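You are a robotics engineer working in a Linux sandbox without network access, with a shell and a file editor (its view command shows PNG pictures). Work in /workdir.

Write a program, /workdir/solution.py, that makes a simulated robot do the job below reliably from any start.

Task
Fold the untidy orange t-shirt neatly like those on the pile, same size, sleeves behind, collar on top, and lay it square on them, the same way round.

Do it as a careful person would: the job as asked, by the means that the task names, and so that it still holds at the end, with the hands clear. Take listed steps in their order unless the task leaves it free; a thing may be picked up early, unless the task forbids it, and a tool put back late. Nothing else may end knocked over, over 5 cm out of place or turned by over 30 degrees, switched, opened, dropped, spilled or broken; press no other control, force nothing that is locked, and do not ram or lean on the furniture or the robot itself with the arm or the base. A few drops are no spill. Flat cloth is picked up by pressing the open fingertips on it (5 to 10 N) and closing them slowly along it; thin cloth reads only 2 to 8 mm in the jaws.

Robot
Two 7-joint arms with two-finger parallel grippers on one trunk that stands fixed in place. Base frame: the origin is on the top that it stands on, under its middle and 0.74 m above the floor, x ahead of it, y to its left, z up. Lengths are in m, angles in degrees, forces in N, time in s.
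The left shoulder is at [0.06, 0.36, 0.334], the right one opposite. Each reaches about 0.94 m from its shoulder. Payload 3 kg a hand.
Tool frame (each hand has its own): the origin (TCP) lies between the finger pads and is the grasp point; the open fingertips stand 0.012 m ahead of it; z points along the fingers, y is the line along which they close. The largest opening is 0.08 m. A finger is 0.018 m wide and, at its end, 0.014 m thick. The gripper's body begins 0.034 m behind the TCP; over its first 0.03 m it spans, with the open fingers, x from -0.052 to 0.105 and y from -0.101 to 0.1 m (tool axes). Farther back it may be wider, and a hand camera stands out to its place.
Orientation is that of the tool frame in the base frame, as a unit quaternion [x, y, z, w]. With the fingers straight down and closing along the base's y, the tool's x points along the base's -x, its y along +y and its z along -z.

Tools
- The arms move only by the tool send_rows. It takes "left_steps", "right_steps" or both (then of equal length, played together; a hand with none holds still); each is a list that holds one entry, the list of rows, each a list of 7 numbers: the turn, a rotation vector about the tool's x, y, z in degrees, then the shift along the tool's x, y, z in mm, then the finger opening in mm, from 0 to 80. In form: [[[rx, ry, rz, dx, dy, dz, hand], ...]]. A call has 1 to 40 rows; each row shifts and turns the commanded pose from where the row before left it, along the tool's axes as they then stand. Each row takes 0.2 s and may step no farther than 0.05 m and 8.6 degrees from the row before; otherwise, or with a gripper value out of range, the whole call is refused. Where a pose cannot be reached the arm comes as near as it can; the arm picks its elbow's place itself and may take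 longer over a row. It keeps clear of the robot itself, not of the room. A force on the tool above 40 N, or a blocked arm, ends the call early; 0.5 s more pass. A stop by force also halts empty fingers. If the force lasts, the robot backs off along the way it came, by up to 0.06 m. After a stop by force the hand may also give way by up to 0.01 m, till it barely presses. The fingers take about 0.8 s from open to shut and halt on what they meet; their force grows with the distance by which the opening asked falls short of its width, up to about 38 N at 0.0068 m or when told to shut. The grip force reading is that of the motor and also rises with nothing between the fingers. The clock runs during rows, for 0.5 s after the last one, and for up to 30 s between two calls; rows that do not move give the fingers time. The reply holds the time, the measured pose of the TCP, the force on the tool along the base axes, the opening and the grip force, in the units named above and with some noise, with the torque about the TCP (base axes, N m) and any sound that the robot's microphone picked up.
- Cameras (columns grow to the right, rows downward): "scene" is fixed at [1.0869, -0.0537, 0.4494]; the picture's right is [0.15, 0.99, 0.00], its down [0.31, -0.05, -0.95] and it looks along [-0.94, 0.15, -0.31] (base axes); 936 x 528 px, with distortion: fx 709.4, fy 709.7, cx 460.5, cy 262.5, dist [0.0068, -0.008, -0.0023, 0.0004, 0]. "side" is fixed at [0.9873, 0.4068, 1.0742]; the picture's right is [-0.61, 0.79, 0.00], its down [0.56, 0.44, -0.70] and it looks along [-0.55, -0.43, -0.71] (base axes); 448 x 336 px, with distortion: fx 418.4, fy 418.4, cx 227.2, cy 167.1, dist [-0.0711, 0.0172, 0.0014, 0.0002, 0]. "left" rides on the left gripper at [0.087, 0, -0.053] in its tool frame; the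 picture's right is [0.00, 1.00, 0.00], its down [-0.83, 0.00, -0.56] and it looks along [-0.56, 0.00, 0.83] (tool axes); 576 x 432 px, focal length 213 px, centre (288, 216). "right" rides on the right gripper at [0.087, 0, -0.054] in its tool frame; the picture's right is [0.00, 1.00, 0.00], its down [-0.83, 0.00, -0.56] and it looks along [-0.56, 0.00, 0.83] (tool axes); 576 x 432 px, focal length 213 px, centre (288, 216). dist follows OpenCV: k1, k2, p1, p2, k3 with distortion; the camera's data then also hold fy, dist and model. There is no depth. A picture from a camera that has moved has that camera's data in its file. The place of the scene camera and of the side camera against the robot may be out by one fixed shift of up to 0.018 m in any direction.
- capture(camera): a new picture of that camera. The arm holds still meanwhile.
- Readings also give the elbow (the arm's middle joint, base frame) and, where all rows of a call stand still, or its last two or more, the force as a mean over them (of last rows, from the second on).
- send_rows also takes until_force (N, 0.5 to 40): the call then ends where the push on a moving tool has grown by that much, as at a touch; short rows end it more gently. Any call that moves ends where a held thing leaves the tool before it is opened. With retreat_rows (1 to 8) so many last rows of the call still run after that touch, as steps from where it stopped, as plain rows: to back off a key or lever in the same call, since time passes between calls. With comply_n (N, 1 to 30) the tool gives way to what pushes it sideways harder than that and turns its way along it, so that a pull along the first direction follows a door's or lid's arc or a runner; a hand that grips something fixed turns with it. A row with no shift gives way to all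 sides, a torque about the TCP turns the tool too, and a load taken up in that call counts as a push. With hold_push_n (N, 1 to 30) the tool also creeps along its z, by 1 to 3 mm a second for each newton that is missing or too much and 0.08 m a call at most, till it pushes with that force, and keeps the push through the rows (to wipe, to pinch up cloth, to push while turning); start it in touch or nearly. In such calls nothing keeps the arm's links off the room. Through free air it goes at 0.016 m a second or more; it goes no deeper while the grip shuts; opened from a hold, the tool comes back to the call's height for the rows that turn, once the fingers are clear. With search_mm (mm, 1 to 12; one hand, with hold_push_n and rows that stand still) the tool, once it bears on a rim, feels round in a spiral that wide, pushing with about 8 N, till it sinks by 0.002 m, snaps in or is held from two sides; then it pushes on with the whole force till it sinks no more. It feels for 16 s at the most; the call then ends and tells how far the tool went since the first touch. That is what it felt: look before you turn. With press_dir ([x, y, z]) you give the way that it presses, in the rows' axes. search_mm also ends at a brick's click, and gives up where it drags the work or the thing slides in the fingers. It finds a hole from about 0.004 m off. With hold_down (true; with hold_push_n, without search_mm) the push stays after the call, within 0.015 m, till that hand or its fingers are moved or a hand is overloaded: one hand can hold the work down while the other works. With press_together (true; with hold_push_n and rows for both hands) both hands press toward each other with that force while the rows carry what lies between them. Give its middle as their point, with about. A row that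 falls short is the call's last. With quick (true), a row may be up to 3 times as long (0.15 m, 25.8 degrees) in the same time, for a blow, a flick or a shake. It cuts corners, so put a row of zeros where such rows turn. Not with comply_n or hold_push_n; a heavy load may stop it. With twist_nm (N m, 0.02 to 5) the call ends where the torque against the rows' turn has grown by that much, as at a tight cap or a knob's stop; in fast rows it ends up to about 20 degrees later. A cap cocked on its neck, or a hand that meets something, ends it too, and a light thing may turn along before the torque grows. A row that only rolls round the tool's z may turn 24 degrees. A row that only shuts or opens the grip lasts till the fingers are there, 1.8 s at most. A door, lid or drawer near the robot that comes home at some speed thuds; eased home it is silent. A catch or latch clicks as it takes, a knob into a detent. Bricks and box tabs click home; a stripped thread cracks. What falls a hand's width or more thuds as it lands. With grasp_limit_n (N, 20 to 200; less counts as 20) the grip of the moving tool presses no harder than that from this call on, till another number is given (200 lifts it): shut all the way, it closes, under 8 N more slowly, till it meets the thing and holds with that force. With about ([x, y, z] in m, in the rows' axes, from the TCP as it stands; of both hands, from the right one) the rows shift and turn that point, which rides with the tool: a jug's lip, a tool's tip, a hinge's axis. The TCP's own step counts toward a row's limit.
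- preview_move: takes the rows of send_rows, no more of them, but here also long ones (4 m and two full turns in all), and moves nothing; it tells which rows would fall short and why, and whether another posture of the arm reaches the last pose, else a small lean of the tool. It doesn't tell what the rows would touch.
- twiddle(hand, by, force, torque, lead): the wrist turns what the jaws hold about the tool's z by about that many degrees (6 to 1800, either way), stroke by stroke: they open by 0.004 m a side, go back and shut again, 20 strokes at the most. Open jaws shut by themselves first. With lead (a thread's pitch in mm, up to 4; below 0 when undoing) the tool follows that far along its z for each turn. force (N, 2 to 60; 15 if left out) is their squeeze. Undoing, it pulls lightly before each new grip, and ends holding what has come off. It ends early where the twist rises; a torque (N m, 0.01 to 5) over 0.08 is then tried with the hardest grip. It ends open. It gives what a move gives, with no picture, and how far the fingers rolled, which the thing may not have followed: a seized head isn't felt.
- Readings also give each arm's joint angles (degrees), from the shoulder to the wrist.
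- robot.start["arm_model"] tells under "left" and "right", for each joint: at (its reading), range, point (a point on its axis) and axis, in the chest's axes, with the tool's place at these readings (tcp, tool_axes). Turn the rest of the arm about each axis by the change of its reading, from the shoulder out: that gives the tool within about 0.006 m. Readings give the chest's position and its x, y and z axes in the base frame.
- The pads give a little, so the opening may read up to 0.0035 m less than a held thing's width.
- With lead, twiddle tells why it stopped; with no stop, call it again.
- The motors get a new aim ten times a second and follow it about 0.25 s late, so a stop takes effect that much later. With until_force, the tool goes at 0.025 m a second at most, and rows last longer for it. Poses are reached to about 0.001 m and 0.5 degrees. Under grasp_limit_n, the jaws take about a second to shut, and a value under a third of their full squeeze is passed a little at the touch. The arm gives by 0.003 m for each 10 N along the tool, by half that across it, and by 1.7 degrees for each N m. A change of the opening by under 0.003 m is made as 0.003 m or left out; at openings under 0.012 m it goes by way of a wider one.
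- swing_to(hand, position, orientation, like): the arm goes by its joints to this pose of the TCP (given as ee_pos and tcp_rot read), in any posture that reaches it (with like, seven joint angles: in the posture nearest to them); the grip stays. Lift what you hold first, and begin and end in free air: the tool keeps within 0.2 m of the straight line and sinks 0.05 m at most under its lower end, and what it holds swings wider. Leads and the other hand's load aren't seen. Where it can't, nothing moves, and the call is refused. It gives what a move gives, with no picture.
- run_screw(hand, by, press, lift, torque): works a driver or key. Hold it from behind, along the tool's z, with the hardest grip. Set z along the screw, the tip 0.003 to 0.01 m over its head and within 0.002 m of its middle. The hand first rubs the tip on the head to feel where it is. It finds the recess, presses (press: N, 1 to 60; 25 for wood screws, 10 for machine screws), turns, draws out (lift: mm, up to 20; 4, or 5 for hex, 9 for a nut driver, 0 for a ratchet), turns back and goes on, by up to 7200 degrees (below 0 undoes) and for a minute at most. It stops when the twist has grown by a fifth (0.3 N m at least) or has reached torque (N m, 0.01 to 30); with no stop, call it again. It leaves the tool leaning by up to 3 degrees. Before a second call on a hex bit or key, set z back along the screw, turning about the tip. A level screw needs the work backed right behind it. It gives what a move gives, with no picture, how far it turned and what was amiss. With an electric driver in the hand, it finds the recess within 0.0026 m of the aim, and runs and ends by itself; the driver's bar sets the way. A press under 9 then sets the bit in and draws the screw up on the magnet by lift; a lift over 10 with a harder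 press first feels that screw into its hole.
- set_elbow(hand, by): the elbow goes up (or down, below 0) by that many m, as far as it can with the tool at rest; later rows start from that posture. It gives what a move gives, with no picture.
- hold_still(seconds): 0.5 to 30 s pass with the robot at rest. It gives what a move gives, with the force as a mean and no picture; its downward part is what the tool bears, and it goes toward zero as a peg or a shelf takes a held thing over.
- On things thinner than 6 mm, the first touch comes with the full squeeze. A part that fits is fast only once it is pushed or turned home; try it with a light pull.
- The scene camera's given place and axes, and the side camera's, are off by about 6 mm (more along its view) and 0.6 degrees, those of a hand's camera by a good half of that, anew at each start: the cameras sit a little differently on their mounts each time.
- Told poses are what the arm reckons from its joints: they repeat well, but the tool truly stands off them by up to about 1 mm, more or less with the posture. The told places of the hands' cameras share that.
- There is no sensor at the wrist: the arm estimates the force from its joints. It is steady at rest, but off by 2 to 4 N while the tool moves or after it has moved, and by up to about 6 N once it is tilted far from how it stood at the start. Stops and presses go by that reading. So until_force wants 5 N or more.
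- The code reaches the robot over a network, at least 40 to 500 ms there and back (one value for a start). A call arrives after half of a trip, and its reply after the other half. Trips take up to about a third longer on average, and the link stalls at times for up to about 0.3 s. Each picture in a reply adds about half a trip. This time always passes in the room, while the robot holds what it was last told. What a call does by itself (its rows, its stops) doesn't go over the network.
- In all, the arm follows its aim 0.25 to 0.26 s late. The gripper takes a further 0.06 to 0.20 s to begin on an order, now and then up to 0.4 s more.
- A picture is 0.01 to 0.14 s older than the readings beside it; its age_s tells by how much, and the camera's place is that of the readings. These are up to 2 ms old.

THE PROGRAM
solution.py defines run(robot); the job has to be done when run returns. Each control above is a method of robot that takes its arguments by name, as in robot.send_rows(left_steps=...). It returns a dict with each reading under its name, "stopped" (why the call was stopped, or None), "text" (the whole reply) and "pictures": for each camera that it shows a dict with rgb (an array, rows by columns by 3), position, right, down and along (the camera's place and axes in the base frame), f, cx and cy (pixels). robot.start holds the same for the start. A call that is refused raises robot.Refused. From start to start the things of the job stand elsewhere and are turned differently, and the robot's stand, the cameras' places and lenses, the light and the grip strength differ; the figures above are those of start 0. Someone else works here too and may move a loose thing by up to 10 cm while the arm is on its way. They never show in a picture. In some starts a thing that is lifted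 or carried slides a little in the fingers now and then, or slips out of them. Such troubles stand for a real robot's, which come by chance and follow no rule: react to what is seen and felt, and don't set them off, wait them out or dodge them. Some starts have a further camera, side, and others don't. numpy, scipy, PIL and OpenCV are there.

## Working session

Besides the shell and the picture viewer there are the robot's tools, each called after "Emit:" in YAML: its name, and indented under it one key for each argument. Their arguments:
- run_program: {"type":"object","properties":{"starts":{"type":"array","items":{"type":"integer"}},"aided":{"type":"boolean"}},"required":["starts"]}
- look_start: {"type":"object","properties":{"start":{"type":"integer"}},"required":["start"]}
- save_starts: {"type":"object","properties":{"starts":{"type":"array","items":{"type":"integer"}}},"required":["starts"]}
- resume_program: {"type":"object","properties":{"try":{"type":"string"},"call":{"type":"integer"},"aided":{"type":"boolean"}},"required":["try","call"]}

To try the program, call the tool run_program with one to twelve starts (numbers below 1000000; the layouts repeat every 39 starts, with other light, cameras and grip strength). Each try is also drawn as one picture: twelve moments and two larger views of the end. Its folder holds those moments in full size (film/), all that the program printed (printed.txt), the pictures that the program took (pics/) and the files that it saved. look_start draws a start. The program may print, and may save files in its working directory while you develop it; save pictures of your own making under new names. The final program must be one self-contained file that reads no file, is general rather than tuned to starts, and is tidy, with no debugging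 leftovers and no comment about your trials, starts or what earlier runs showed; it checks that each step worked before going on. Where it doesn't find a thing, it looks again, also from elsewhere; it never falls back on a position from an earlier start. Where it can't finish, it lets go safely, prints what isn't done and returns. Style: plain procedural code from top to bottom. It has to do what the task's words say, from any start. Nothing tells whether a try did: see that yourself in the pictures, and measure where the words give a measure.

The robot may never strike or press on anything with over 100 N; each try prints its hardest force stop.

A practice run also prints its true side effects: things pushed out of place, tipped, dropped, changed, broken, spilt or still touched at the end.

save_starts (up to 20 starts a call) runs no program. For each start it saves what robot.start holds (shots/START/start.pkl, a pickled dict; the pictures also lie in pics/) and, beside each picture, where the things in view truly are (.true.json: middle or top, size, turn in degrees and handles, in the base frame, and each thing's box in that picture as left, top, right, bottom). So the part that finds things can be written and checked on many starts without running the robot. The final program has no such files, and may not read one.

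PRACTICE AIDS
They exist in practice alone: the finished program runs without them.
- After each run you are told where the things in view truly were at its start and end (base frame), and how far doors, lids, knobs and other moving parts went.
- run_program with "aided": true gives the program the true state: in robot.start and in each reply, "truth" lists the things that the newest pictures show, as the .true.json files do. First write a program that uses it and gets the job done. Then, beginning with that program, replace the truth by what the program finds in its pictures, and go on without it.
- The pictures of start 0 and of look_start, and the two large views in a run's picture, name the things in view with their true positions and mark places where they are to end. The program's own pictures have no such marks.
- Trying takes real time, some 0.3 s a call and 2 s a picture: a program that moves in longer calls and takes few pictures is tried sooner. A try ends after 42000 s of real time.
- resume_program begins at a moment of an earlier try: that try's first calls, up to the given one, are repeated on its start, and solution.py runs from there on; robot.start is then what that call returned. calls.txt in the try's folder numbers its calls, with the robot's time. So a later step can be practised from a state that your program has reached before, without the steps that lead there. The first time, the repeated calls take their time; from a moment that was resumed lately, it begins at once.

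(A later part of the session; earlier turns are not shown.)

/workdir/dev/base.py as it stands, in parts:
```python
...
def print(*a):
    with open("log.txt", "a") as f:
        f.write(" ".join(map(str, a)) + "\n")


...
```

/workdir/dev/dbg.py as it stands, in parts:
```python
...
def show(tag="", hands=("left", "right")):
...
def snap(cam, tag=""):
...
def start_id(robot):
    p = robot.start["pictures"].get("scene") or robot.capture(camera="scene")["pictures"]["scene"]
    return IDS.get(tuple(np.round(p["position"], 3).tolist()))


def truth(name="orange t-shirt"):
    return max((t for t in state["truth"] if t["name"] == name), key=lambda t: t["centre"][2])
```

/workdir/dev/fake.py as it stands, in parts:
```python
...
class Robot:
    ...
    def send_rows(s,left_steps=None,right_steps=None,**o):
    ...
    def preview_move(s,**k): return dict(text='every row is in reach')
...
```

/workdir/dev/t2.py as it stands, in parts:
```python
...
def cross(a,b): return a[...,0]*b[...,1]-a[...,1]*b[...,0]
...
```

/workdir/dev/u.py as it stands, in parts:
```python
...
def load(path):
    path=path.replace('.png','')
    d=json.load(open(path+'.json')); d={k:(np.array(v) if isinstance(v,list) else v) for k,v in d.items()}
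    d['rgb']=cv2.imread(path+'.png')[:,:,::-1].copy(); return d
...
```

View /workdir/v/a.png

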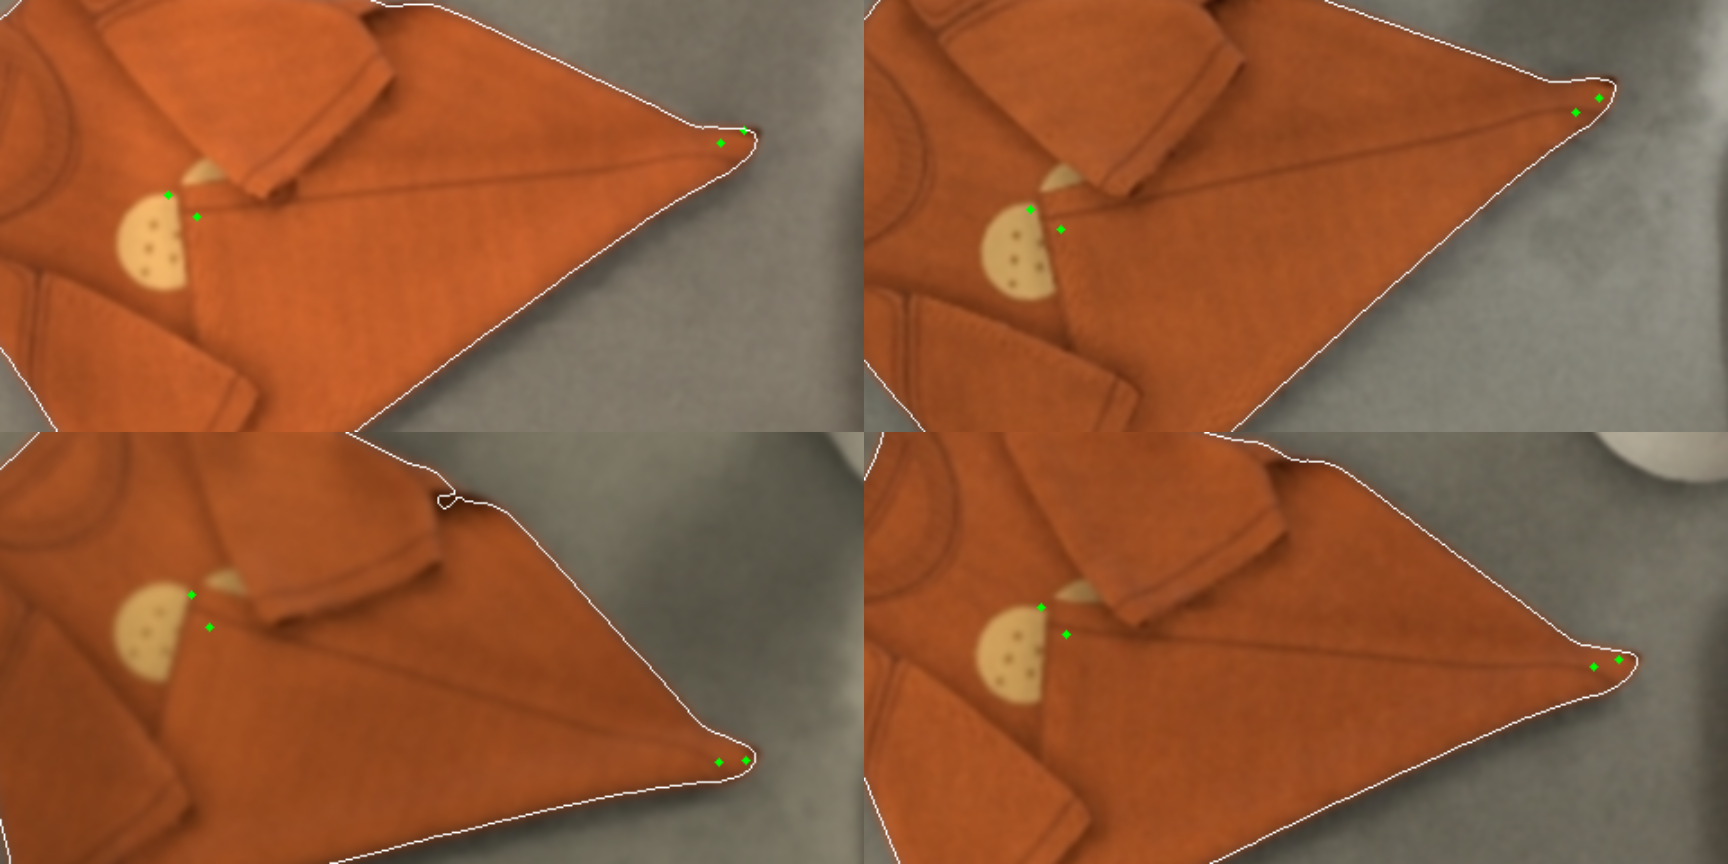

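```bash
cd /workdir; grep -B3 -A5 TROUBLE keep/010_start21/log.txt | cut -c1-300 | head -30; grep -h -A2 "^# side.*shut" keep/010*/log.txt | grep -o " w 0\.[0-9]*" | tr '\n' ' '; python3 dev/s.py 010 13,21,35,22,16,38 '(folded-1|folded1)_right' 6 300 0.05 0.6 -0.18 0.27 0.006
```

```text
    l [0.0844, 0.2366, 0.0184] e [0.5, -0.3, 2.4] F [-0.7, 1.9, 12.7] w 0.04 0.0 [33, 24, 29, 164, -12, 50, 16]
    truth {'centre': [0.225, 0.024, 0.005], 'top_z': 0.021, 'own_corners': [[0.223, -0.039, 0.005], [0.074, 0.245, 0.014], [0.213, -0.003, 0.011], [0.306, 0.036, 0.021]], 'lies_open': 0.59, 'neck': [0.231, -0.163, 0.002]}
    truth {'centre': [0.225, 0.023, 0.005], 'top_z': 0.021, 'own_corners': [[0.223, -0.039, 0.005], [0.074, 0.244, 0.013], [0.213, -0.003, 0.01], [0.306, 0.036, 0.021]], 'lies_open': 0.59, 'neck': [0.231, -0.163, 0.002]}
TROUBLE stopped in row 1 (left hand): the force on the tool passed its limit at 40 N (the readings are from after the stop); the commanded pose is now the measured one
# hem shut t=14.9 real=292 
    r [0.2286, -0.0175, 0.0176] e [0.3, -0.1, 0.5] F [-1.2, 0.2, 0.9] w 0.0053 3.1 [60, 20, 2, 156, -9, 3, -47]
    l [0.0849, 0.2353, 0.0176] e [0.1, -0.3, 0.3] F [0.5, -0.3, 3.5] w 0.003 23.6 [33, 25, 29, 164, -12, 49, 16]
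    truth {'centre': [0.224, 0.023, 0.006], 'top_z': 0.028, 'own_corners': [[0.234, -0.032, 0.007], [0.083, 0.239, 0.017], [0.216, 0.001, 0.019], [0.3, 0.033, 0.021]], 'lies_open': 0.56, 'neck': [0.227, -0.159, 0.002]}
# laid t=27.8 real=695 
 w 0.0026  w 0.0023  w 0.0023  w 0.0017  w 0.002  w 0.0026  w 0.0017  w 0.0026  w 0.0032  w 0.003  w 0.0  w 0.0021  w 0.0018  w 0.0022  w 0.0025  w 0.0025  w 0.0029  w 0.0024  w 0.0018  w 0.0027  w 0.0029  w 0.002  w 0.0022  w 0.0037  w 0.0022  w 0.0022  w 0.0018  w 0.0011  w 0.002  w 0.002  w 0.0027  w 0.0024  w 0.0027  w 0.0023  w 0.0039  w 0.0027 8
```

View /workdir/v/a.png

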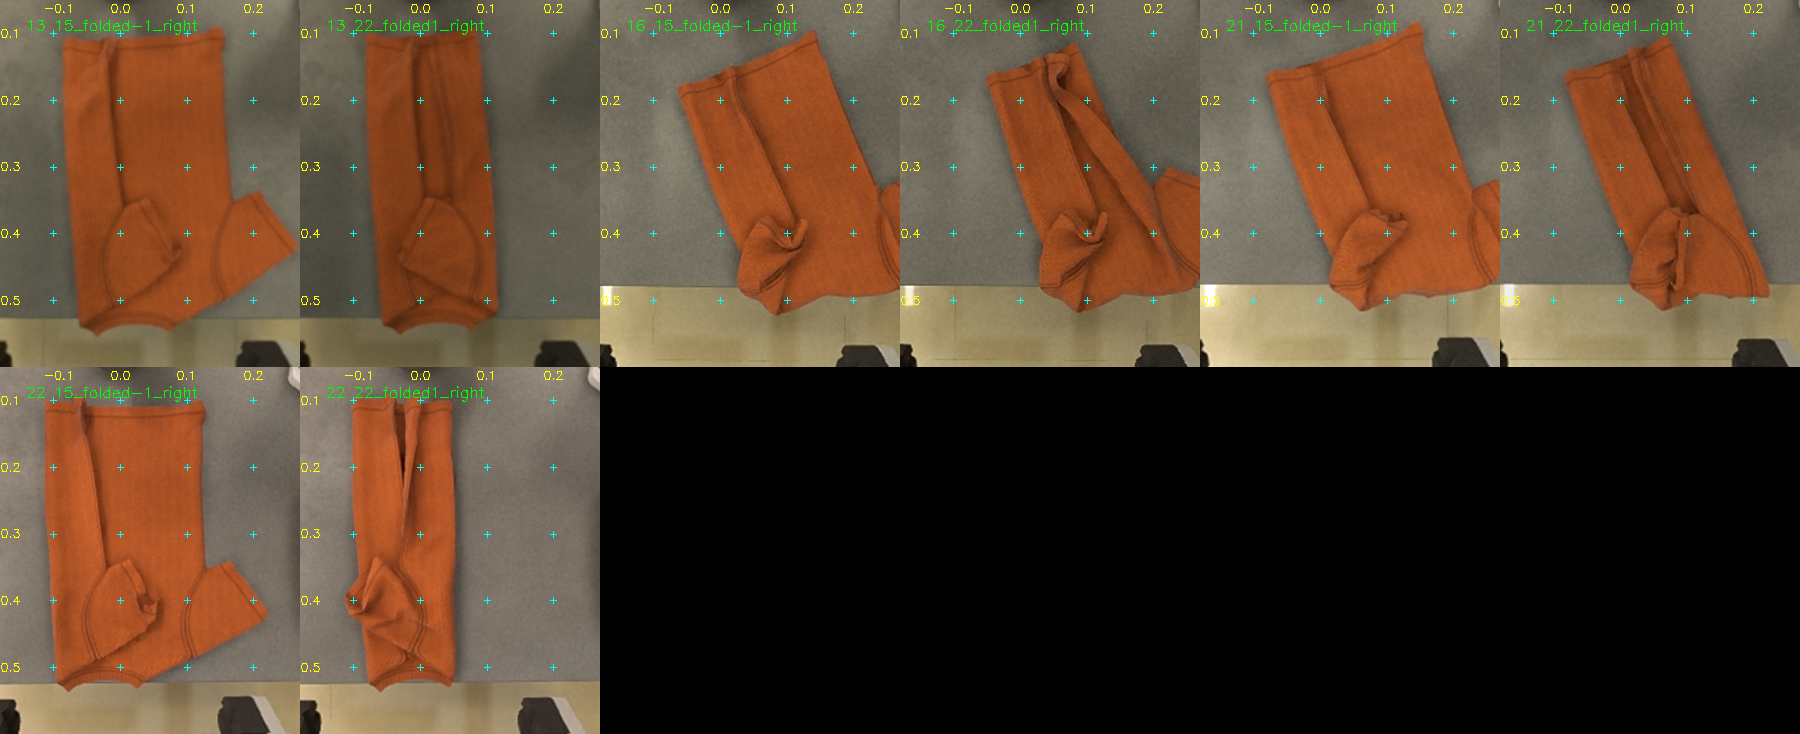

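```bash
cd /workdir; cat > dev/main.py <<'EOF'
"""Folds the untidy orange t-shirt like those on the pile and lays it on them.

The shirt is hung by its hem and drawn face down over the table's edge, its sleeves are stroked out,
both sides are folded in, the hem is folded to the collar, and the packet is turned over onto the pile.
Places on the shirt are given as s, from the hem toward the collar, and t, to the left of its middle.
"""
import cv2
import numpy as np
from scipy.optimize import least_squares
from scipy.spatial.transform import Rotation as Rot

SIDE = {"left": 1, "right": -1}
ROOM = 0.229                      # least distance from shoulder to wrist that the elbow allows with ease
CAMERA = [0.087, 0, -0.053]       # a hand's camera in its tool frame
CORNER = np.array([0.0, -0.48])   # corner of the plan views
GRID = 0.001                      # their pixel
BODY, LENGTH, SPAN = 0.32, 0.44, 0.25   # the flat shirt's width, length and reach of a sleeve from its middle
HELD = 0.0012                     # jaws that read less than this are empty
state = {}


class Trouble(Exception):
    """A step did not go as planned."""


# ---------------------------------------------------------------- geometry

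def unit(v):
    return np.array(v, float) / np.linalg.norm(v)


def heading(v):
    return np.degrees(np.arctan2(v[1], v[0]))


def leftward(v):
    return np.array([-v[1], v[0]])


def at(frame, s, t):
    return frame[0] + s * frame[1] + t * leftward(frame[1])


def local(frame, points):
    return (points - frame[0]) @ frame[1], (points - frame[0]) @ leftward(frame[1])


def line(points, toward):
    """The straight line through the points, as a frame that points this way."""
    fit = cv2.fitLine(points.astype(np.float32), cv2.DIST_HUBER, 0.001, 1e-5, 1e-5).ravel().astype(float)
    return fit[2:], fit[:2] * np.sign(fit[:2] @ toward)


def area(outline):
    return cv2.contourArea((1000 * outline).astype(np.float32)) / 1e6


def centre(outline):
    m = cv2.moments((1000 * outline).astype(np.float32))
    return np.array([m["m10"], m["m01"]]) / m["m00"] / 1000


def oblong(outline, toward, straight):
    """Frame in the middle of an outline's near end, and its width; its sides run straight for that long."""
    fits = []
    for a in np.radians(heading(toward) + np.arange(-30, 30, 0.25)):
        frame = np.zeros(2), np.array([np.cos(a), np.sin(a)])
        s, t = local(frame, outline)
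        band = t[(s > s.min() + 0.03) & (s < s.min() + straight)]
        sides = band[band < band.mean()], band[band > band.mean()]
        low, high = map(np.median, sides)
        end = s[(s < s.min() + 0.06) & (np.abs(t - (low + high) / 2) < 0.4 * (high - low))]
        if len(end):
            fits.append((sum(np.abs(v - np.median(v)).mean() for v in sides),
                         (at(frame, np.median(end), (low + high) / 2), frame[1]), high - low))
    if not fits:
        raise Trouble("the shirt has no straight sides")
    return min(fits, key=lambda fit: fit[0])[1:]


# ---------------------------------------------------------------- moving

def down(yaw=0.0, pitch=0.0, dx=0.0, dy=0.0):
    """Fingers down at this yaw, pitched about the closing line, the wrist leant toward +x and +y."""
    return (Rot.from_rotvec([-dy, dx, 0], degrees=True) * Rot.from_euler("z", yaw, degrees=True)
            * Rot.from_quat([0, 1, 0, 0]) * Rot.from_euler("y", pitch, degrees=True))


def shoulder(hand):
    return np.array([0.06, 0.36 * SIDE[hand], 0.334])


def room(hand, p, r):
    """Distance from shoulder to wrist."""
    v = shoulder(hand) - p
    along = v @ r.apply([0, 0, 1])
    return np.hypot(np.sqrt(v @ v - along ** 2) - 0.088, along + 0.207)


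def eased(hand, p, r):
    """The orientation, leant away from the shoulder as far as the elbow needs."""
    away = unit((p - shoulder(hand))[:2])
    for lean in np.arange(0, 50, 0.5):
        leant = Rot.from_rotvec([-lean * away[1], lean * away[0], 0], degrees=True) * r
        if room(hand, p, leant) >= ROOM - 0.008:
            break
    return leant


def tips(xy, height, r, opening):
    """The pose in which the lowest corner of the fingertips stands at this height."""
    y = opening / 2000 + 0.014
    drop = -r.apply([[a, b, 0.012] for a in (-0.009, 0.009) for b in (-y, y)])[:, 2].min()
    height += AIR  # DBG
    return np.array([*xy, height + drop]), r, opening


def raised(pose, by):
    return pose[0] + [0, 0, by], pose[1], pose[2]


def measured(hand):
    return np.array(state["reply"][hand + "_ee_pos"], float), Rot.from_quat(state["reply"][hand + "_tcp_rot"])


def settle(*hands):
    """Takes the measured pose as the one that the next rows start from."""
    for h in hands:
        state["aim"][h] = (*measured(h), state["aim"][h][2])


def between(poses, goals, step, turn):
    """Evenly spaced poses, for all hands together, from poses up to goals."""
    turns = {h: (poses[h][1].inv() * g[1]).as_rotvec() for h, g in goals.items()}
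    n = max(max(np.linalg.norm(g[0] - poses[h][0]) / step, np.degrees(np.linalg.norm(turns[h])) / turn)
            for h, g in goals.items())
    n = max(1, int(np.ceil(n - 1e-6)))
    return [{h: (poses[h][0] + k / n * (g[0] - poses[h][0]), poses[h][1] * Rot.from_rotvec(k / n * turns[h]), g[2])
             for h, g in goals.items()} for k in range(1, n + 1)]


def calls(step, ways):
    """The rows that take the hands through waypoints (place, orientation, opening); None keeps a value."""
    last = {h: state["aim"][h] for h in ways}
    poses = [last]
    for k in range(len(next(iter(ways.values())))):
        goals = {}
        for h, way in ways.items():
            p, r, opening = [old if new is None else new for old, new in zip(last[h], way[k])]
            goals[h] = np.array(p, float), r, opening
        for row in between(last, goals, step[k] if isinstance(step, list) else step, 8.0):
            poses += between(poses[-1], {h: (p, eased(h, p, r), w) for h, (p, r, w) in row.items()}, 0.0495, 8.5)
        last = goals
    for first in range(0, len(poses) - 1, 40):
        part = poses[first:first + 41]
        yield part[-1], {h + "_steps": [[[*map(float, (a[h][1].inv() * b[h][1]).as_rotvec(degrees=True)),
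                                          *map(float, 1000 * a[h][1].inv().apply(b[h][0] - a[h][0])), float(b[h][2])]
                                         for a, b in zip(part, part[1:])]] for h in ways}


def go(step=0.048, **ways):
    """Moves the named hands through their waypoints, by so many m a row."""
    for end, steps in calls(step, ways):
        reply = state["reply"] = state["robot"].send_rows(**steps)
        state["aim"].update(end)
        if reply["stopped"] or "out of reach" in reply["text"]:
            show("STOP")  # DBG
            settle(*ways)
            raise Trouble(reply["stopped"] or "a pose is out of reach")


def reachable(**ways):
    text = state["robot"].preview_move(**next(calls(0.048, ways))[1])["text"]
    if "fall short" in text: log("preview", text[:260])  # DBG
    return "fall short" not in text


def holding(*hands):
    if AIR: return True  # DBG
    return all(state["reply"][h + "_width"] >= HELD for h in hands)


# ---------------------------------------------------------------- seeing

def capture():
    return snap("left", state.get("tag", ""))  # DBG
    return state["robot"].capture(camera="left")["pictures"]["left"]


def look(x, y, yaw=0.0, lean=0.0):
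    """A picture from the left hand's camera, held high over this place, with the right hand out of its way."""
    r = down(yaw, 34, lean)
    go(left=[([x, y, 0.42] - r.apply(CAMERA), r, 80)], right=[([0.45, -0.40, 0.28], down(0, 20), 80)])
    return capture()


def lens(picture, mount):
    """Place and axes of the camera, with the error of its mount taken out."""
    axes = np.array([picture["right"], picture["down"], picture["along"]])
    return picture["position"] + mount[:3] @ axes, Rot.from_rotvec(mount[3:]).as_matrix() @ axes


def plan(picture, z):
    """The level plane at this height as seen straight from above; rows run along x and columns along y."""
    place, axes = lens(picture, state["mount"])
    x, y = np.meshgrid(CORNER[0] + GRID * np.arange(660), CORNER[1] + GRID * np.arange(1200), indexing="ij")
    rays = (np.stack([x, y, np.full_like(x, z)], -1) - place) @ axes.T
    pixels = picture["f"] * rays[..., :2] / np.maximum(rays[..., 2:], 1e-3) + [picture["cx"] - 0.5, picture["cy"] - 0.5]
    view = cv2.remap(np.asarray(picture["rgb"]), pixels.astype(np.float32), None, cv2.INTER_LINEAR)
    return cv2.GaussianBlur(view.astype(np.float32), (0, 0), 1.2) + 2


def orange(view):
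    r, g, b = cv2.split(view)
    rough = (g < 0.66 * r) & (b < 0.55 * r)
    core = cv2.erode(rough.astype(np.float32), np.ones((9, 9)))
    level = cv2.blur((r - g) * core, (61, 61)) / (cv2.blur(core, (61, 61)) + 1e-4)
    mask = (rough & (r - g > 0.55 * level)).astype(np.uint8)
    return cv2.morphologyEx(mask, cv2.MORPH_CLOSE, cv2.getStructuringElement(cv2.MORPH_ELLIPSE, (9, 9)))


def outlines(mask, least):
    """The outlines of a mask's patches over that area, largest first, in the base frame."""
    found = cv2.findContours(mask.astype(np.uint8), cv2.RETR_EXTERNAL, cv2.CHAIN_APPROX_NONE)[0]
    return sorted((c[:, 0, ::-1] * GRID + CORNER for c in found if cv2.contourArea(c) * GRID ** 2 > least),
                  key=area, reverse=True)


def filled(outline, view):
    points = np.round((outline - CORNER)[:, ::-1] / GRID).astype(np.int32)
    return cv2.fillPoly(np.zeros(view.shape[:2], np.uint8), [points], 1)


def badge(view, outline, least):
    """The middle of the pale print on the chest, if that much of it shows inside the outline."""
    inside = cv2.erode(filled(outline, view), np.ones((7, 7))) > 0
    pale = view[..., 1] / view[..., 0]
    found = outlines(inside & (pale > np.median(pale[inside]) + 0.15), least)
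    return centre(found[0]) if found else None


def pile_in(picture, z):
    """The outline of a shirt that lies folded and face up, and the middle of its print."""
    view = plan(picture, z)
    for outline in outlines(orange(view), 0.02):
        mark = badge(view, outline, 0.0025)
        if mark is not None:
            return outline, mark
    return None


def over_pile(z, *first):
    """Looks for the pile from one place after the other."""
    for x, y in (*first, (0.40, 0.42), (0.42, 0.55), (0.40, 0.22), (0.40, 0.0)):
        picture = look(x, y)
        if pile_in(picture, z):
            return picture
    raise Trouble("the pile is not in sight")


def measure_pile(picture, z):
    """The pile's frame, in the middle of its folded edge and pointing to the collar, and its measures."""
    outline, mark = pile_in(picture, z)
    frame, width = oblong(outline, centre(outline) - mark, 0.17)
    length = local(frame, outline)[0].max()
    log("pile", frame[0], heading(frame[1]), "w", width, "l", length, "z", z, "mark", np.array(local(frame, mark)))  # DBG
    return {"frame": frame, "width": width, "length": length, "top": z, "mark": mark, "middle": at(frame, length / 2, 0)}


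def table_edge(picture):
    """The x of the table's front edge, where the colour changes all across the view."""
    first, middle = round((0.42 - CORNER[0]) / GRID), round((picture["position"][1] - CORNER[1]) / GRID)
    colour = np.median(plan(picture, 0)[first:first + 190, max(0, middle - 400):middle + 150], axis=1)
    colour /= colour.sum(1, keepdims=True)
    return 0.42 + GRID * (3 + np.argmax(np.abs(colour[6:, 2] - colour[:-6, 2])))


def see_shirt(z, x=0.40):
    """The outline of the shirt on the table, and whether a good part of its print shows."""
    for dx, dy in ((0, 0), (0.04, -0.05), (0, 0.12)):
        view = plan(look(x + dx, state["lane"] + dy), z)
        found = [c for c in outlines(orange(view), 0.025) if np.linalg.norm(centre(c) - state["pile"]["middle"]) > 0.17]
        if found:
            outline = min(found, key=lambda c: np.linalg.norm(centre(c) - [0.3, state["lane"]]))
            state["seen"] = outline, z
            if AIR: return air_outline(outline)  # DBG
            return outline, badge(view, outline, 0.0006) is not None
    raise Trouble("the shirt is not in sight")


def still_there(xy):
    """Whether the cloth round this place lies as it did at the last look."""
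    outline, z = state["seen"]
    view = plan(capture(), z)
    turn = np.linspace(0, 2 * np.pi, 40)
    near = filled(xy + 0.05 * np.c_[np.cos(turn), np.sin(turn)], view)
    was, now = filled(outline, view) & near, orange(view) & near
    log("overlap", float((was & now).sum() / (was | now).sum()))  # DBG
    if AIR: return True  # DBG
    return (was & now).sum() > 0.5 * (was | now).sum()


# ---------------------------------------------------------------- handling cloth

def let_go(hands, away=(0, 0), opening=28):
    """Opens the fingers a little and lifts them off the cloth."""
    ways = {h: [(None, None, opening)] + [(state["aim"][h][0] + [*away, z], None, None) for z in (0.015, 0.06)] for h in hands}
    go(step=0.015, **ways)


def pinch(choices, check, sweep=(0, 0), inward=(0, 0), least=HELD):
    """Pinches the cloth at the first choice of poses that the arms reach; tells whether all hands hold it.

    The hands come down from the side of inward, and shift by sweep while they shut.
    """
    for grips in choices:
        ways = {h: [(g[0] + [*inward, 0.07], g[1], g[2]), raised(g, 0.022), raised(g, 0.005), g] for h, g in grips.items()}
        if reachable(**ways):
            break
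    else:
        raise Trouble("the cloth is out of reach")
    go(**{h: way[:1] for h, way in ways.items()})
    if check and not still_there(grips["left"][0][:2]):
        return False
    go(step=0.03, **{h: way[1:2] for h, way in ways.items()})
    settle(*ways)
    try:
        go(step=[0.009, 0.0025], **{h: way[2:] for h, way in ways.items()})
        show("down", grips)  # DBG
        shut = {}
        for h, (p, _, opening) in grips.items():
            p = p + [0, 0, 0.0003 * max(0, state["reply"][h + "_ft_force"][2] - 9)]
            shares = (0.2, 0.4, 0.6, 0.8, 1, 1.2, 1.2) if np.any(sweep) else (1,)
            shut[h] = [(p + [*np.multiply(sweep, q - 0.2), 0], None, opening * max(0, 1 - q)) for q in shares]
        go(**shut)
        show("shut", grips)  # DBG
        if AIR: return True  # DBG
        if all(state["reply"][h + "_width"] >= least for h in grips):
            return True
    except Trouble as trouble:
        print("Pinching again:", trouble)
    log("PINCH FAILED")  # DBG
    let_go(grips, inward)
    return False


def fold_over(ways):
    """Carries pinched cloth along these ways; if a hand loses it, the cloth is laid back where it was."""
    start = {h: state["aim"][h] for h in ways}
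    try:
        go(**ways)
        show("over", ways)  # DBG
        if holding(*ways):
            return True
    except Trouble as trouble:
        print("Laying the cloth back:", trouble)
    log("FOLD FAILED")  # DBG
    reached = np.argmin([np.linalg.norm(pose[0] - measured("left")[0]) for pose in ways["left"]])
    go(**{h: way[:reached][::-1] + [raised(start[h], 0.004)] for h, way in ways.items()})
    return False


# ---------------------------------------------------------------- the steps

def survey():
    """Finds the pile and the table's edge. The pile's print, seen from four sides, also trues the camera."""
    state["tag"] = "survey"  # DBG
    for _ in range(3):
        first = over_pile(0.055)
        mark = pile_in(first, 0.055)[1]
        sights = []
        for picture in [first] + [look(mark[0] + dx, mark[1] + dy, yaw, lean) for dx, dy, yaw, lean in
                                  ((0.02, -0.02, 70, 0), (0.09, -0.15, 0, 25), (0, -0.16, -80, 0))]:
            found = pile_in(picture, 0.055)
            if found:
                place, axes = lens(picture, state["mount"])
                sights.append((picture, unit(axes @ ([*found[1], 0.055] - place))))

        def misses(x):
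            errors = [x[:3] / 0.004, x[3:6] / 0.006]
            for picture, ray in sights:
                place, axes = lens(picture, x[:6])
                errors.append(np.cross(ray @ axes, x[6:] - place) / 0.0005)
            return np.concatenate(errors)

        fit = least_squares(misses, [0] * 6 + [*mark, 0.055], x_scale=0.001)
        log("mount", fit.x, fit.cost, len(sights))  # DBG
        if len(sights) >= 3 and fit.cost < 30:
            state["mount"] = fit.x[:6]
            state["pile"] = measure_pile(first, fit.x[8])
            state["edge"] = table_edge(first)
            state["lane"] = min(0.0, state["pile"]["middle"][1] - 0.39)
            log("edge", state["edge"], "lane", state["lane"])  # DBG
            return
    raise Trouble("the pile could not be measured")


def hem_of_untidy(outline):
    """A frame along the hem, from the corner at the tip of the diagonal fold to the one that lies on the chest."""
    tip = outline[np.argmax(np.linalg.norm(outline - centre(outline), axis=1))]
    inward = unit(centre(outline) - tip)
    far = np.linalg.norm(outline - tip, axis=1)
    edges = []
    for sign in (1, -1):
        points = outline[(sign * local((tip, inward), outline)[1] > 0) & (far > 0.04) & (far < 0.17)]
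        edges.append(outline[(np.abs(local(line(points, inward), outline)[1]) < 0.005) & (far > 0.04)])
    seam, fold = [line(points, inward) for points in sorted(edges, key=len)]
    corner = at(fold, -local(seam, fold[0])[1] / (fold[1] @ leftward(seam[1])), 0)
    hem = leftward(seam[1]) * np.sign(leftward(seam[1]) @ fold[1])
    log("untidy", area(outline), corner, heading(2 * (hem @ fold[1]) * fold[1] - hem), float(seam[1] @ fold[1]))  # DBG
    if not 0.2 < seam[1] @ fold[1] < 0.75 or np.linalg.norm(corner - tip) > 0.04:
        raise Trouble("the corners of the hem can't be made out")
    return corner, 2 * (hem @ fold[1]) * fold[1] - hem


def spread():
    """Hangs the shirt by the corners of its hem and draws it face down over the table's edge."""
    state["tag"] = "untidy"  # DBG
    for attempt in range(4):
        hem = hem_of_untidy(see_shirt(0.008, 0.36)[0])
        corner, tip = at(hem, BODY - 0.017, 0.0023), at(hem, 0.010, -0.002)
        check_hem(corner, tip)  # DBG
        a = heading(leftward(hem[1]))
        yaw = a - 90 + np.clip(heading(tip - shoulder("left")[:2]) - (a - 90), 0, 20)
        tilt = next((t for t in range(60) if room("left", np.array([*tip, 0.016]), down(yaw, t)) >= ROOM), 60)
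        go(right=[([0.42, -0.20, 0.22], down(a + 60), 34)], left=[([0.40, 0.25, 0.22], down(yaw * 0.7, tilt * 0.5), 40)])
        choices = [{"right": tips(corner, 0.002, down(a + 90, -back), 34), "left": tips(tip, 0.0018, down(yaw + turn, tilt + more), 40)}
                   for more, turn, back in ((0, 0, 0), (6, 0, 0), (12, 0, 0), (6, 15, 0), (12, 15, 0), (18, 15, 0),
                                            (18, 25, 0), (18, 15, 8), (24, 25, 8))]
        if pinch(choices, attempt < 3):
            break
    else:
        raise Trouble("the hem could not be pinched")
    half, lane, edge = np.linalg.norm(tip - corner) / 2, state["lane"], state["edge"]
    near = 0.145 if edge > 0.5 else V["narrow"]
    path = [(0.37, 0.28, 0, 0), (0.40, 0.50, 0, 0), (edge + 0.055, 0.50, 0, 0), (edge + 0.065, 0.11, 0, 0),
            (edge - 0.015, 0.06, 0, 0), (0.27, 0.04, 5, 0), (near + 0.015, 0.03, 18, 10), (near, 0.024, 20, 11)]
    path = [(x, z + AIR, dx, dy) for x, z, dx, dy in path]  # DBG
    ways = {}
    for h, grip in (("right", corner), ("left", tip)):
        ways[h] = [([*(grip + 0.02 * leftward(hem[1])), 0.06], None, 0)]
        ways[h] += [([x, lane + SIDE[h] * half, z], down(-90 * SIDE[h], 0, dx, -SIDE[h] * dy - (270 * lane if dy else 0)), 0)
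                    for x, z, dx, dy in path]
    go(step=[0.02, 0.035, 0.03, 0.03, 0.048, 0.035, 0.035, 0.03, 0.01], **ways)
    show("laid")  # DBG
    tipped = Rot.from_rotvec([0, 8, 0], degrees=True)
    go(step=0.02, **{h: [(None, None, 30), (p + [-0.005, 0, 0.03], tipped * r, None), (p + [0.05, 0, 0.07], None, None)]
                     for h, (p, r, _) in state["aim"].items()})


def see_flat():
    """Outline and frame of the shirt, which must lie open and face down."""
    outline, face_up = see_shirt(0.003)
    frame, width = oblong(outline, [1, 0], 0.21)
    length = local(frame, outline)[0].max()
    log("flat", frame[0], heading(frame[1]), "w", width, "l", length, face_up, cuff_tip(outline, frame, -1), cuff_tip(outline, frame, 1))  # DBG
    if face_up or abs(width - BODY) > 0.035 or length < min(LENGTH, state["edge"] - frame[0][0]) - 0.035:
        raise Trouble("the shirt does not lie open and face down")
    return outline, frame


def cuff_tip(outline, frame, sign):
    """s and |t| of the outermost corner of the sleeve on this side."""
    s, t = local(frame, outline)
    k = np.argmax(np.where((s > 0.26) & (s < 0.38), 0.1 * s + sign * t, -1))
    return np.array([s[k], sign * t[k]])


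def smooth_sleeves():
    """Strokes out a sleeve that is rolled up or pleated, while the other hand holds the shirt down."""
    state["tag"] = "flat"  # DBG
    for attempt in range(3):
        outline, frame = see_flat()
        short = [h for h in ("right", "left") if cuff_tip(outline, frame, SIDE[h])[1] < SPAN - 0.012]
        if AIR and not attempt: short = ["right", "left"]  # DBG
        if not short or attempt == 2:
            return outline, frame
        a = heading(frame[1])
        for hand in short:
            sign, other = SIDE[hand], "left" if hand == "right" else "right"
            pile = state["pile"]
            reach = min(SPAN + 0.005, pile["middle"][1] - pile["width"] / 2 - 0.025 - at(frame, 0.3, 0)[1] if sign > 0 else 1)
            hold = tips(at(frame, 0.32, -sign * 0.08), 0.0015, down(a + sign * 90), 50)
            z0, z1, opening = V["stroke"][attempt]
            stroke = [tips(at(frame, s, sign * t), z, down(a - sign * 90, pitch), opening) for s, t, z, pitch in
                      ((0.315, 0.11, z0, 10), (0.295, 0.18, z1, 20), (0.275, reach, z1, 28))]
            go(step=[0.048, 0.03], **{h: [raised(pose, 0.07), raised(pose, 0.022)] for h, pose in ((other, hold), (hand, stroke[0]))})
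            settle(*SIDE)
            go(step=[0.009, 0.003], **{h: [raised(pose, 0.005), pose] for h, pose in ((other, hold), (hand, stroke[0]))})
            show("hold")  # DBG
            go(step=[0.018, 0.015, 0.025], **{hand: stroke[1:] + [raised(stroke[2], 0.025)], other: [hold, hold, raised(hold, 0.025)]})
            go(**{hand: [raised(stroke[2], 0.09)], other: [raised(hold, 0.07)]})


def see_half():
    """Outline and frame of the shirt with its right side folded in; the frame's axis is that of the strip to be."""
    outline = see_shirt(0.004)[0]
    frame, width = oblong(outline, [1, 0], 0.21)
    s, t = local(frame, outline)
    side = outline[(s > 0.02) & (s < min(0.38, state["edge"] - frame[0][0])) & (t < 0)]
    fold = line(side, frame[1])
    log("half", frame[0], heading(frame[1]), heading(fold[1]), "w", width, "rough", np.abs(local(fold, side)[1]).max())  # DBG
    if abs(width - (BODY + state["strip"]) / 2) > 0.035 or np.abs(local(fold, side)[1]).max() > 0.03:
        raise Trouble("the right side is not folded in straight")
    return outline, (at(fold, local(fold, frame[0])[0], state["strip"] / 2), fold[1])


def fold_side(near, far, seen, see):
    """Folds one side in: the hand on that side takes the cuff, the other one the side seam by the hem."""
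    sign, fold = SIDE[near], state["strip"] / 2
    for attempt in range(4):
        outline, frame = see() if attempt else seen
        state["tag"] = "side" + near  # DBG
        a, across = heading(frame[1]), sign * leftward(frame[1])
        inset, opening, height, arc, roll = V["side"]
        inset, opening = inset + 0.002 * attempt, opening + 4 * attempt
        s, t = local(frame, outline)
        seam = np.median(sign * t[(s > 0.03) & (s < 0.1) & (sign * t > 0)])
        cuff = cuff_tip(outline, frame, sign)
        log("side", near, "seam", seam, "cuff", cuff, frame[0], a)  # DBG
        go(**{near: [([*at(frame, 0.36, sign * 0.26), 0.2], down(a, 30), opening)],
              far: [([*at(frame, 0.2, -sign * 0.08), 0.2], down(a + sign * 110), opening)]})
        choices = [{near: tips(at(frame, cuff[0] - 0.004, sign * (cuff[1] - inset)), height, down(a, 30), opening),
                    far: tips(at(frame, up, sign * (seam - inset)), height, down(a + sign * 179, -lean), opening)}
                   for up, lean in ((V["hem_s"], 0), (V["hem_s"], 15), (0.06, 15), (0.06, 28), (0.08, 28), (0.1, 28))]
        done = pinch(choices, attempt < 3, sweep=-across * opening / 2000)
        if done:
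            ways = {}
            for h in SIDE:
                p, r, _ = state["aim"][h]
                flap = sign * local(frame, p[:2])[1] - fold
                ways[h] = []
                for q in np.linspace(0, np.pi, 13)[1:]:
                    share = (1 - np.cos(q)) / 2
                    ways[h].append((np.array([*(p[:2] - across * share * (2 * flap - V["bend"][h == far])), 0.014 + 0.018 * share + arc * flap * np.sin(q)]),
                                    Rot.from_rotvec([-sign * roll * share, 0, 0], degrees=True) * r, 0))
                    ways[h][-1][0][2] += AIR  # DBG
            done = fold_over(ways)
            let_go(SIDE, -0.015 * across if done else (0, 0), 26)
        go(**{near: [([*at(frame, 0.36, sign * 0.15), 0.2], down(a, 30), 80)],
              far: [([*at(frame, 0.22, -sign * 0.12), 0.2], down(a + sign * 110), 80)]})
        if done:
            state["was"] = frame; state["tag"] = "folded" + near  # DBG
            return
    raise Trouble(f"the {near} side could not be folded in")


def halve():
    """Folds the hem up to the collar."""
    for attempt in range(4):
        outline = see_shirt(0.006)[0]
        frame, width = oblong(outline, [1, 0], 0.34)
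        s, t = local(frame, outline)
        log("strip", frame[0], heading(frame[1]), "w", width, "l", s.max(), "out", np.abs(t).max() - width / 2, profile(outline, frame))  # DBG
        if abs(width - state["strip"]) > 0.035 or np.abs(t).max() > width / 2 + 0.04 or s.max() < 0.33:
            raise Trouble("the sides are not folded in evenly")
        state["tag"] = "halve"  # DBG
        a, along = heading(frame[1]), frame[1]
        inset, opening, height, side = V["halve"]
        inset, opening = inset + 0.003 * attempt, opening + 6 * attempt
        go(**{h: [([*at(frame, 0.2, sign * 0.14), 0.18], down(a - sign * 70), opening)] for h, sign in SIDE.items()})
        choices = [{h: tips(at(frame, inset, sign * (width / 2 - side)), height, down(a - sign * 90, pitch), opening)
                    for h, sign in SIDE.items()} for pitch in (0, -6, 4, -12)]
        if not pinch(choices, attempt < 3, inward=0.06 * along):
            continue
        travel = 2 * (LENGTH - state["pile"]["length"] - inset) - V["crease"]
        ways = {}
        for h in SIDE:
            p, r, _ = state["aim"][h]
            ways[h] = []
            for q in np.linspace(0, np.pi, 18)[1:]:
                share = (1 - np.cos(q)) / 2
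                ways[h].append((np.array([*(p[:2] + share * travel * along), 0.017 + 0.025 * share + 0.14 * np.sin(q)]),
                                Rot.from_rotvec([0, 14 * np.sin(q) - 15 * share, 0], degrees=True) * r, 0))
                ways[h][-1][0][2] += AIR  # DBG
        done = fold_over(ways)
        let_go(SIDE, 0.02 * along if done else 0.005 * along, 30)
        if done:
            state["tag"] = "packet"  # DBG
            return
    raise Trouble("the hem could not be folded up")


def stack():
    """Lifts the packet by its folded edge and draws it face up onto the pile."""
    for attempt in range(4):
        state["tag"] = "pile"  # DBG
        top, middle = state["pile"]["top"], state["pile"]["middle"]
        pile = state["pile"] = measure_pile(over_pile(top, middle + [0.03, 0]), top)
        state["tag"] = "packet"  # DBG
        outline = see_shirt(0.014, 0.42)[0]
        frame, width = oblong(outline, [1, 0], 0.14)
        s, t = local(frame, outline)
        log("packet", frame[0], heading(frame[1]), "w", width, "l", s.max(), "out", np.abs(t).max() - width / 2, profile(outline, frame))  # DBG
        if s.max() > pile["length"] + 0.05:
            raise Trouble("the shirt is not folded in half")
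        state["tag"] = "last"  # DBG
        a = heading(frame[1])
        inset, opening, height, lean = V["last"]
        go(left=[([*at(frame, 0.08, 0.08), 0.2], down(a - 70), opening)])
        grip = tips(at(frame, inset + 0.004 * attempt, 0), height, down(a - 90, 0, lean), min(80, opening + 8 * attempt))
        if pinch([{"left": grip}], attempt < 3, least=0.0045 if attempt < 2 else HELD):
            break
    else:
        raise Trouble("the packet could not be pinched")
    lay(frame)


def lay(frame):
    pile = state["pile"]
    outward, top = -pile["frame"][1], pile["top"]
    a = heading(outward)
    lean, back, high, end, low = V["lay"]

    def pose(s, z, tilt):
        return [*at(pile["frame"], s, 0), top + z], down(a - 90, 0, *(tilt * outward)), 0

    go(step=[0.02, 0.03, 0.035, 0.03], left=[([*at(frame, 0.03, 0), 0.08], down(heading(frame[1]) - 90), 0),
                                            ([*at(frame, 0.10, 0.08), top + 0.265], down(a - 90), 0),
                                            pose(0.065, 0.265, 30), pose(back, 0.255, lean)])
    show("above", ["left"]); snap("scene", "above")  # DBG
    go(step=[0.015, 0.02, 0.02], left=[pose(back, high, lean), pose(0.095, 0.124, lean), pose(end, low, 50)])
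    show("end", ["left"])  # DBG
    go(step=0.015, left=[(None, None, 45), (pose(end - 0.05, low + 0.015, 50)[0], None, None), (pose(end - 0.06, 0.145, 50)[0], None, None)])
    state["tag"] = "done"  # DBG
    picture = look(*(pile["middle"] + [0.03, 0]))
    finale(picture)  # DBG


def run(robot):
    state.update(robot=robot, reply=robot.start, mount=np.zeros(6), aim={})
    for h in SIDE:
        state["aim"][h] = (*measured(h), round(1000 * robot.start[h + "_width"]))
    choose(robot)  # DBG
    try:
        survey()
        state["strip"] = state["pile"]["width"] - V["less"]
        spread()
        fold_side("right", "left", smooth_sleeves(), see_flat)
        fold_side("left", "right", see_half(), see_half)
        halve()
        stack()
        print("The shirt lies folded on the pile.")
    except (Trouble, robot.Refused) as trouble:
        log("NOT DONE", traceback.format_exc()[-600:])  # DBG
        print("Not done:", trouble)
    except Exception:  # DBG
        log("CRASH", traceback.format_exc()[-900:])  # DBG
EOF
cat > dev/var.py <<'EOF'

AIR = 0.0
V = {}
BASE = dict(narrow=0.145, stroke=[(0.006, 0.003, 50), (0.004, 0.002, 50)], side=(0.008, 36, 0.0012, 0.8, 0), hem_s=0.04, bend=(0.004, 0.004), less=0.006,
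            halve=(0.012, 40, 0.002, 0.02), crease=0.026, last=(0.02, 60, 0.004, -6), lay=(45, 0.21, 0.204, 0.005, 0.044))
VARIANTS = {}
EOF
cat > dev/dbg2.py <<'EOF'


def choose(robot):
    k = start_id(robot)
    V.update(BASE); V.update(VARIANTS.get(k, {}))
    log(k, V)


def profile(c, frame):
    s, t = local(frame, c)
    return [[int(1000 * f(t[np.abs(s - x) < 0.006])) for f in (np.min, np.max)] for x in np.arange(0.02, s.max() - 0.01, 0.05)]


def check_hem(g1, g2):
    if state.get("truth"):
        c = np.array(truth()["own_corners"])[:, :2]
        u = unit(c[1] - c[0]); n = np.array([u[1], -u[0]])
        log("hem error u,n", np.round(1000 * np.array([[(g - w) @ u, (g - w) @ n] for g, w in ((g1, c[0] + 0.015 * u + 0.014 * n), (g2, c[1] - 0.014 * u + 0.005 * n))]), 1))


def air_outline(outline):
    tag = state["tag"]; x0 = (0.145 if state["edge"] > 0.5 else V["narrow"]) - 0.033; f = state["strip"] / 2 if "strip" in state else 0.09
    half = [[0, 0.16], [0.26, 0.158], [0.243, 0.193], [0.33, 0.25], [0.40, 0.13], [0.44, 0.055], [0.425, 0]]
    cut = [[0, f], [0.42, f], [0.44, 0.055], [0.425, 0]]
    short = [[0.215, f], [0.42, f], [0.44, 0.055], [0.425, 0]]
    if tag == "untidy": return outline, True
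    l, r = {"flat": (half, half), "foldedright": (half, cut), "foldedleft": (cut, cut), "packet": (short, short)}[tag]
    poly = np.array(l + [[s, -t] for s, t in r[::-1]] + l[:1]) + [x0, state["lane"]]
    return np.vstack([np.linspace(a, b, int(np.linalg.norm(b - a) / 0.001) + 1, endpoint=False) for a, b in zip(poly, poly[1:])]), False


def finale(picture):
    pile = state["pile"]
    for z in (pile["top"] + 0.02,):
        found = pile_in(picture, z)
        if found:
            s, t = local(pile["frame"], found[0])
            log("final", z, "s", s.min(), s.max() - pile["length"], "t", t.min() + pile["width"] / 2, t.max() - pile["width"] / 2, "mark", np.array(local(pile["frame"], found[1])))
    if not AIR:
        snap("scene", "done")
        x, y = pile["middle"]
        for tag, p, r in (("front", [x + 0.30, y, 0.20], down(0, 34, 60)), ("inner", [x, y - 0.27, 0.20], down(-90, 34, 0, -55))):
            try:
                go(left=[([p[0], p[1], 0.32], r, 80), (p - r.apply(CAMERA), r, 80)]); snap("left", tag); go(left=[([p[0], p[1], 0.32], r, 80)])
            except Trouble: pass
EOF
cat > dev/build.sh <<'EOF'
#!/bin/bash
# build.sh [AIR]: debug build
cd /workdir; cat dev/main.py dev/dbg.py dev/dbg2.py dev/var.py > solution.py
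[ -n "$1" ] && sed -i "s/^AIR = 0.0/AIR = $1/" solution.py
python3 -m py_compile solution.py
EOF
chmod +x dev/build.sh; dev/build.sh 0.03
cat > dev/t3.py <<'EOF'
import sys;sys.path.insert(0,'/workdir/dev')
from u import *
exec(open('/workdir/solution.py').read())
def log(*a): print(" ".join(str(np.round(x, 4).tolist()) if isinstance(x, (np.ndarray, float)) else str(x) for x in a))
state['mount']=np.zeros(6)
for d in sorted(glob.glob('/workdir/keep/011*')):
    pics=[load(f) for f in sorted(glob.glob(d+'/s0*.png'))]
    print(d[-8:], table_edge(pics[0]), [None if pile_in(p,0.055) is None else pile_in(p,0.055)[1].round(3).tolist() for p in pics[:3]]); measure_pile(pics[0],0.056)
state['edge']=0.525
for d in sorted(glob.glob('/workdir/keep/010*')):
    print(d)
    for tag,z in (('laid',0.003),('wiped',0.003)):
        p=load(glob.glob(d+'/s*_%s_right.png'%tag)[0]); v=plan(p,z); c=outlines(orange(v),0.025)[0]; fr,w=oblong(c,[1,0],0.21)
        log(tag,fr[0],heading(fr[1]),w,local(fr,c)[0].max(),badge(v,c,0.0006),cuff_tip(c,fr,-1),cuff_tip(c,fr,1))
EOF
python3 dev/t3.py
```

```text
_start13 0.527 [[0.365, 0.434], [0.362, 0.43], None]
pile [0.4219, 0.4369] -179.0218 w 0.173 l 0.2018 z 0.056 mark [0.0569, 0.002]
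_start18 0.524 [[0.365, 0.335], [0.364, 0.331], [0.363, 0.328]]
pile [0.422, 0.3357] -179.8548 w 0.173 l 0.2029 z 0.056 mark [0.0568, 0.0006]
_start19 0.532 [[0.37, 0.431], [0.366, 0.435], None]
pile [0.4269, 0.4349] -178.3585 w 0.1731 l 0.2023 z 0.056 mark [0.0565, 0.0022]
_start21 0.481 [[0.316, 0.48], None, None]
pile [0.3739, 0.4824] -179.0579 w 0.178 l 0.2058 z 0.056 mark [0.0574, 0.0014]
_start24 0.533 [[0.371, 0.43], [0.368, 0.435], None]
pile [0.427, 0.4317] -179.8569 w 0.1729 l 0.2012 z 0.056 mark [0.0561, 0.0014]
_start28 0.525 [[0.36, 0.381], [0.362, 0.377], None]
pile [0.417, 0.3816] -179.9492 w 0.177 l 0.206 z 0.056 mark [0.0571, 0.0004]
1_start3 0.53 [[0.365, 0.429], [0.367, 0.434], None]
pile [0.423, 0.4305] 179.9824 w 0.177 l 0.206 z 0.056 mark [0.0579, 0.0012]
_start33 0.426 [[0.37, 0.427], [0.371, 0.436], None]
pile [0.4279, 0.4295] -178.8919 w 0.1766 l 0.2059 z 0.056 mark [0.0575, 0.0014]
1_start5 0.527 [[0.364, 0.38], [0.366, 0.382], [0.368, 0.385]]
pile [0.422, 0.3814] 179.9352 w 0.177 l 0.205 z 0.056 mark [0.0574, 0.0009]
1_start6 0.525 [[0.362, 0.434], [0.361, 0.43], None]
pile [0.418, 0.435] -179.9866 w 0.176 l 0.203 z 0.056 mark [0.0561, 0.001]
1_start8 0.527 [[0.364, 0.427], [0.368, 0.431], None]
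pile [0.4219, 0.4293] -179.2245 w 0.1776 l 0.2077 z 0.056 mark [0.0578, 0.0018]
1_start9 0.526 [[0.363, 0.432], [0.365, 0.431], None]
pile [0.4209, 0.4333] -179.7313 w 0.1767 l 0.2061 z 0.056 mark [0.0576, 0.0013]
/workdir/keep/010_start0
laid [0.1171, -0.0013] 0.5 0.3161 0.4385 None [0.3591, 0.2098] [0.334, 0.2394]
wiped [0.117, 0.0] 0.0 0.318 0.434 None [0.328, 0.249] [0.334, 0.241]
/workdir/keep/010_start1
laid [0.1064, -0.0058] 3.0 0.3203 0.4428 None [0.3319, 0.2509] [0.3298, 0.2449]
wiped [0.112, -0.0398] -13.5 0.3221 0.4437 None [0.3363, 0.2526] [0.3171, 0.26]
/workdir/keep/010_start13
laid [0.109, -0.0046] 3.0 0.3218 0.4432 None [0.3654, 0.2118] [0.3538, 0.2174]
wiped [0.1087, -0.0047] 3.0 0.322 0.4426 None [0.3335, 0.2531] [0.3233, 0.2601]
/workdir/keep/010_start16
laid [0.1163, -0.0059] 1.75 0.3149 0.3975 None [0.3615, 0.2072] [0.3494, 0.2153]
wiped [0.1543, 0.0014] 23.5 0.3118 0.4121 None [0.2716, 0.2047] [0.3476, 0.2235]
/workdir/keep/010_start2
laid [0.1169, -0.0097] 2.25 0.3162 0.4355 None [0.3551, 0.2104] [0.3457, 0.2123]
wiped [0.1171, -0.0101] 2.25 0.3165 0.4324 None [0.3242, 0.2539] [0.3151, 0.2539]
/workdir/keep/010_start21
laid [0.1121, -0.007] 1.25 0.3185 0.3951 None [0.3614, 0.2109] [0.3596, 0.2112]
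wiped [0.1399, -0.0037] 19.25 0.3198 0.406 None [0.2832, 0.2178] [0.3552, 0.2189]
/workdir/keep/010_start22
laid [0.117, -0.0225] 1.0 0.3099 0.4282 None [0.3494, 0.2066] [0.3407, 0.2106]
wiped [0.11, -0.0224] -0.5 0.314 0.4204 None [0.3242, 0.2478] [0.3048, 0.259]
/workdir/keep/010_start27
laid [0.118, -0.002] 0.0 0.31 0.438 None [0.353, 0.212] [0.354, 0.207]
wiped [0.1174, 0.0027] 2.0 0.3158 0.4372 None [0.3311, 0.2495] [0.3146, 0.2544]
/workdir/keep/010_start30
laid [0.1082, -0.012] 3.75 0.326 0.4496 None [0.3377, 0.2566] [0.3654, 0.1965]
wiped [0.1075, -0.0114] 3.75 0.3267 0.4484 None [0.3394, 0.2563] [0.3642, 0.198]
/workdir/keep/010_start35
laid [0.1136, -0.0045] 1.75 0.3173 0.4393 None [0.359, 0.2126] [0.3464, 0.225]
wiped [0.128, 0.0181] 19.0 0.3128 0.4366 None [0.3157, 0.2473] [0.355, 0.214]
/workdir/keep/010_start38
laid [0.1151, -0.018] 3.0 0.3037 0.4304 None [0.3509, 0.2006] [0.3454, 0.1912]
wiped [0.1307, 0.0093] 21.75 0.2926 0.4254 None [0.3077, 0.2362] [0.3452, 0.1925]
/workdir/keep/010_start4
laid [0.1073, -0.0116] 2.25 0.3148 0.4341 None [0.3516, 0.2124] [0.3549, 0.2028]
wiped [0.1075, -0.0109] 2.25 0.3162 0.4328 None [0.323, 0.249] [0.3508, 0.2053]
```

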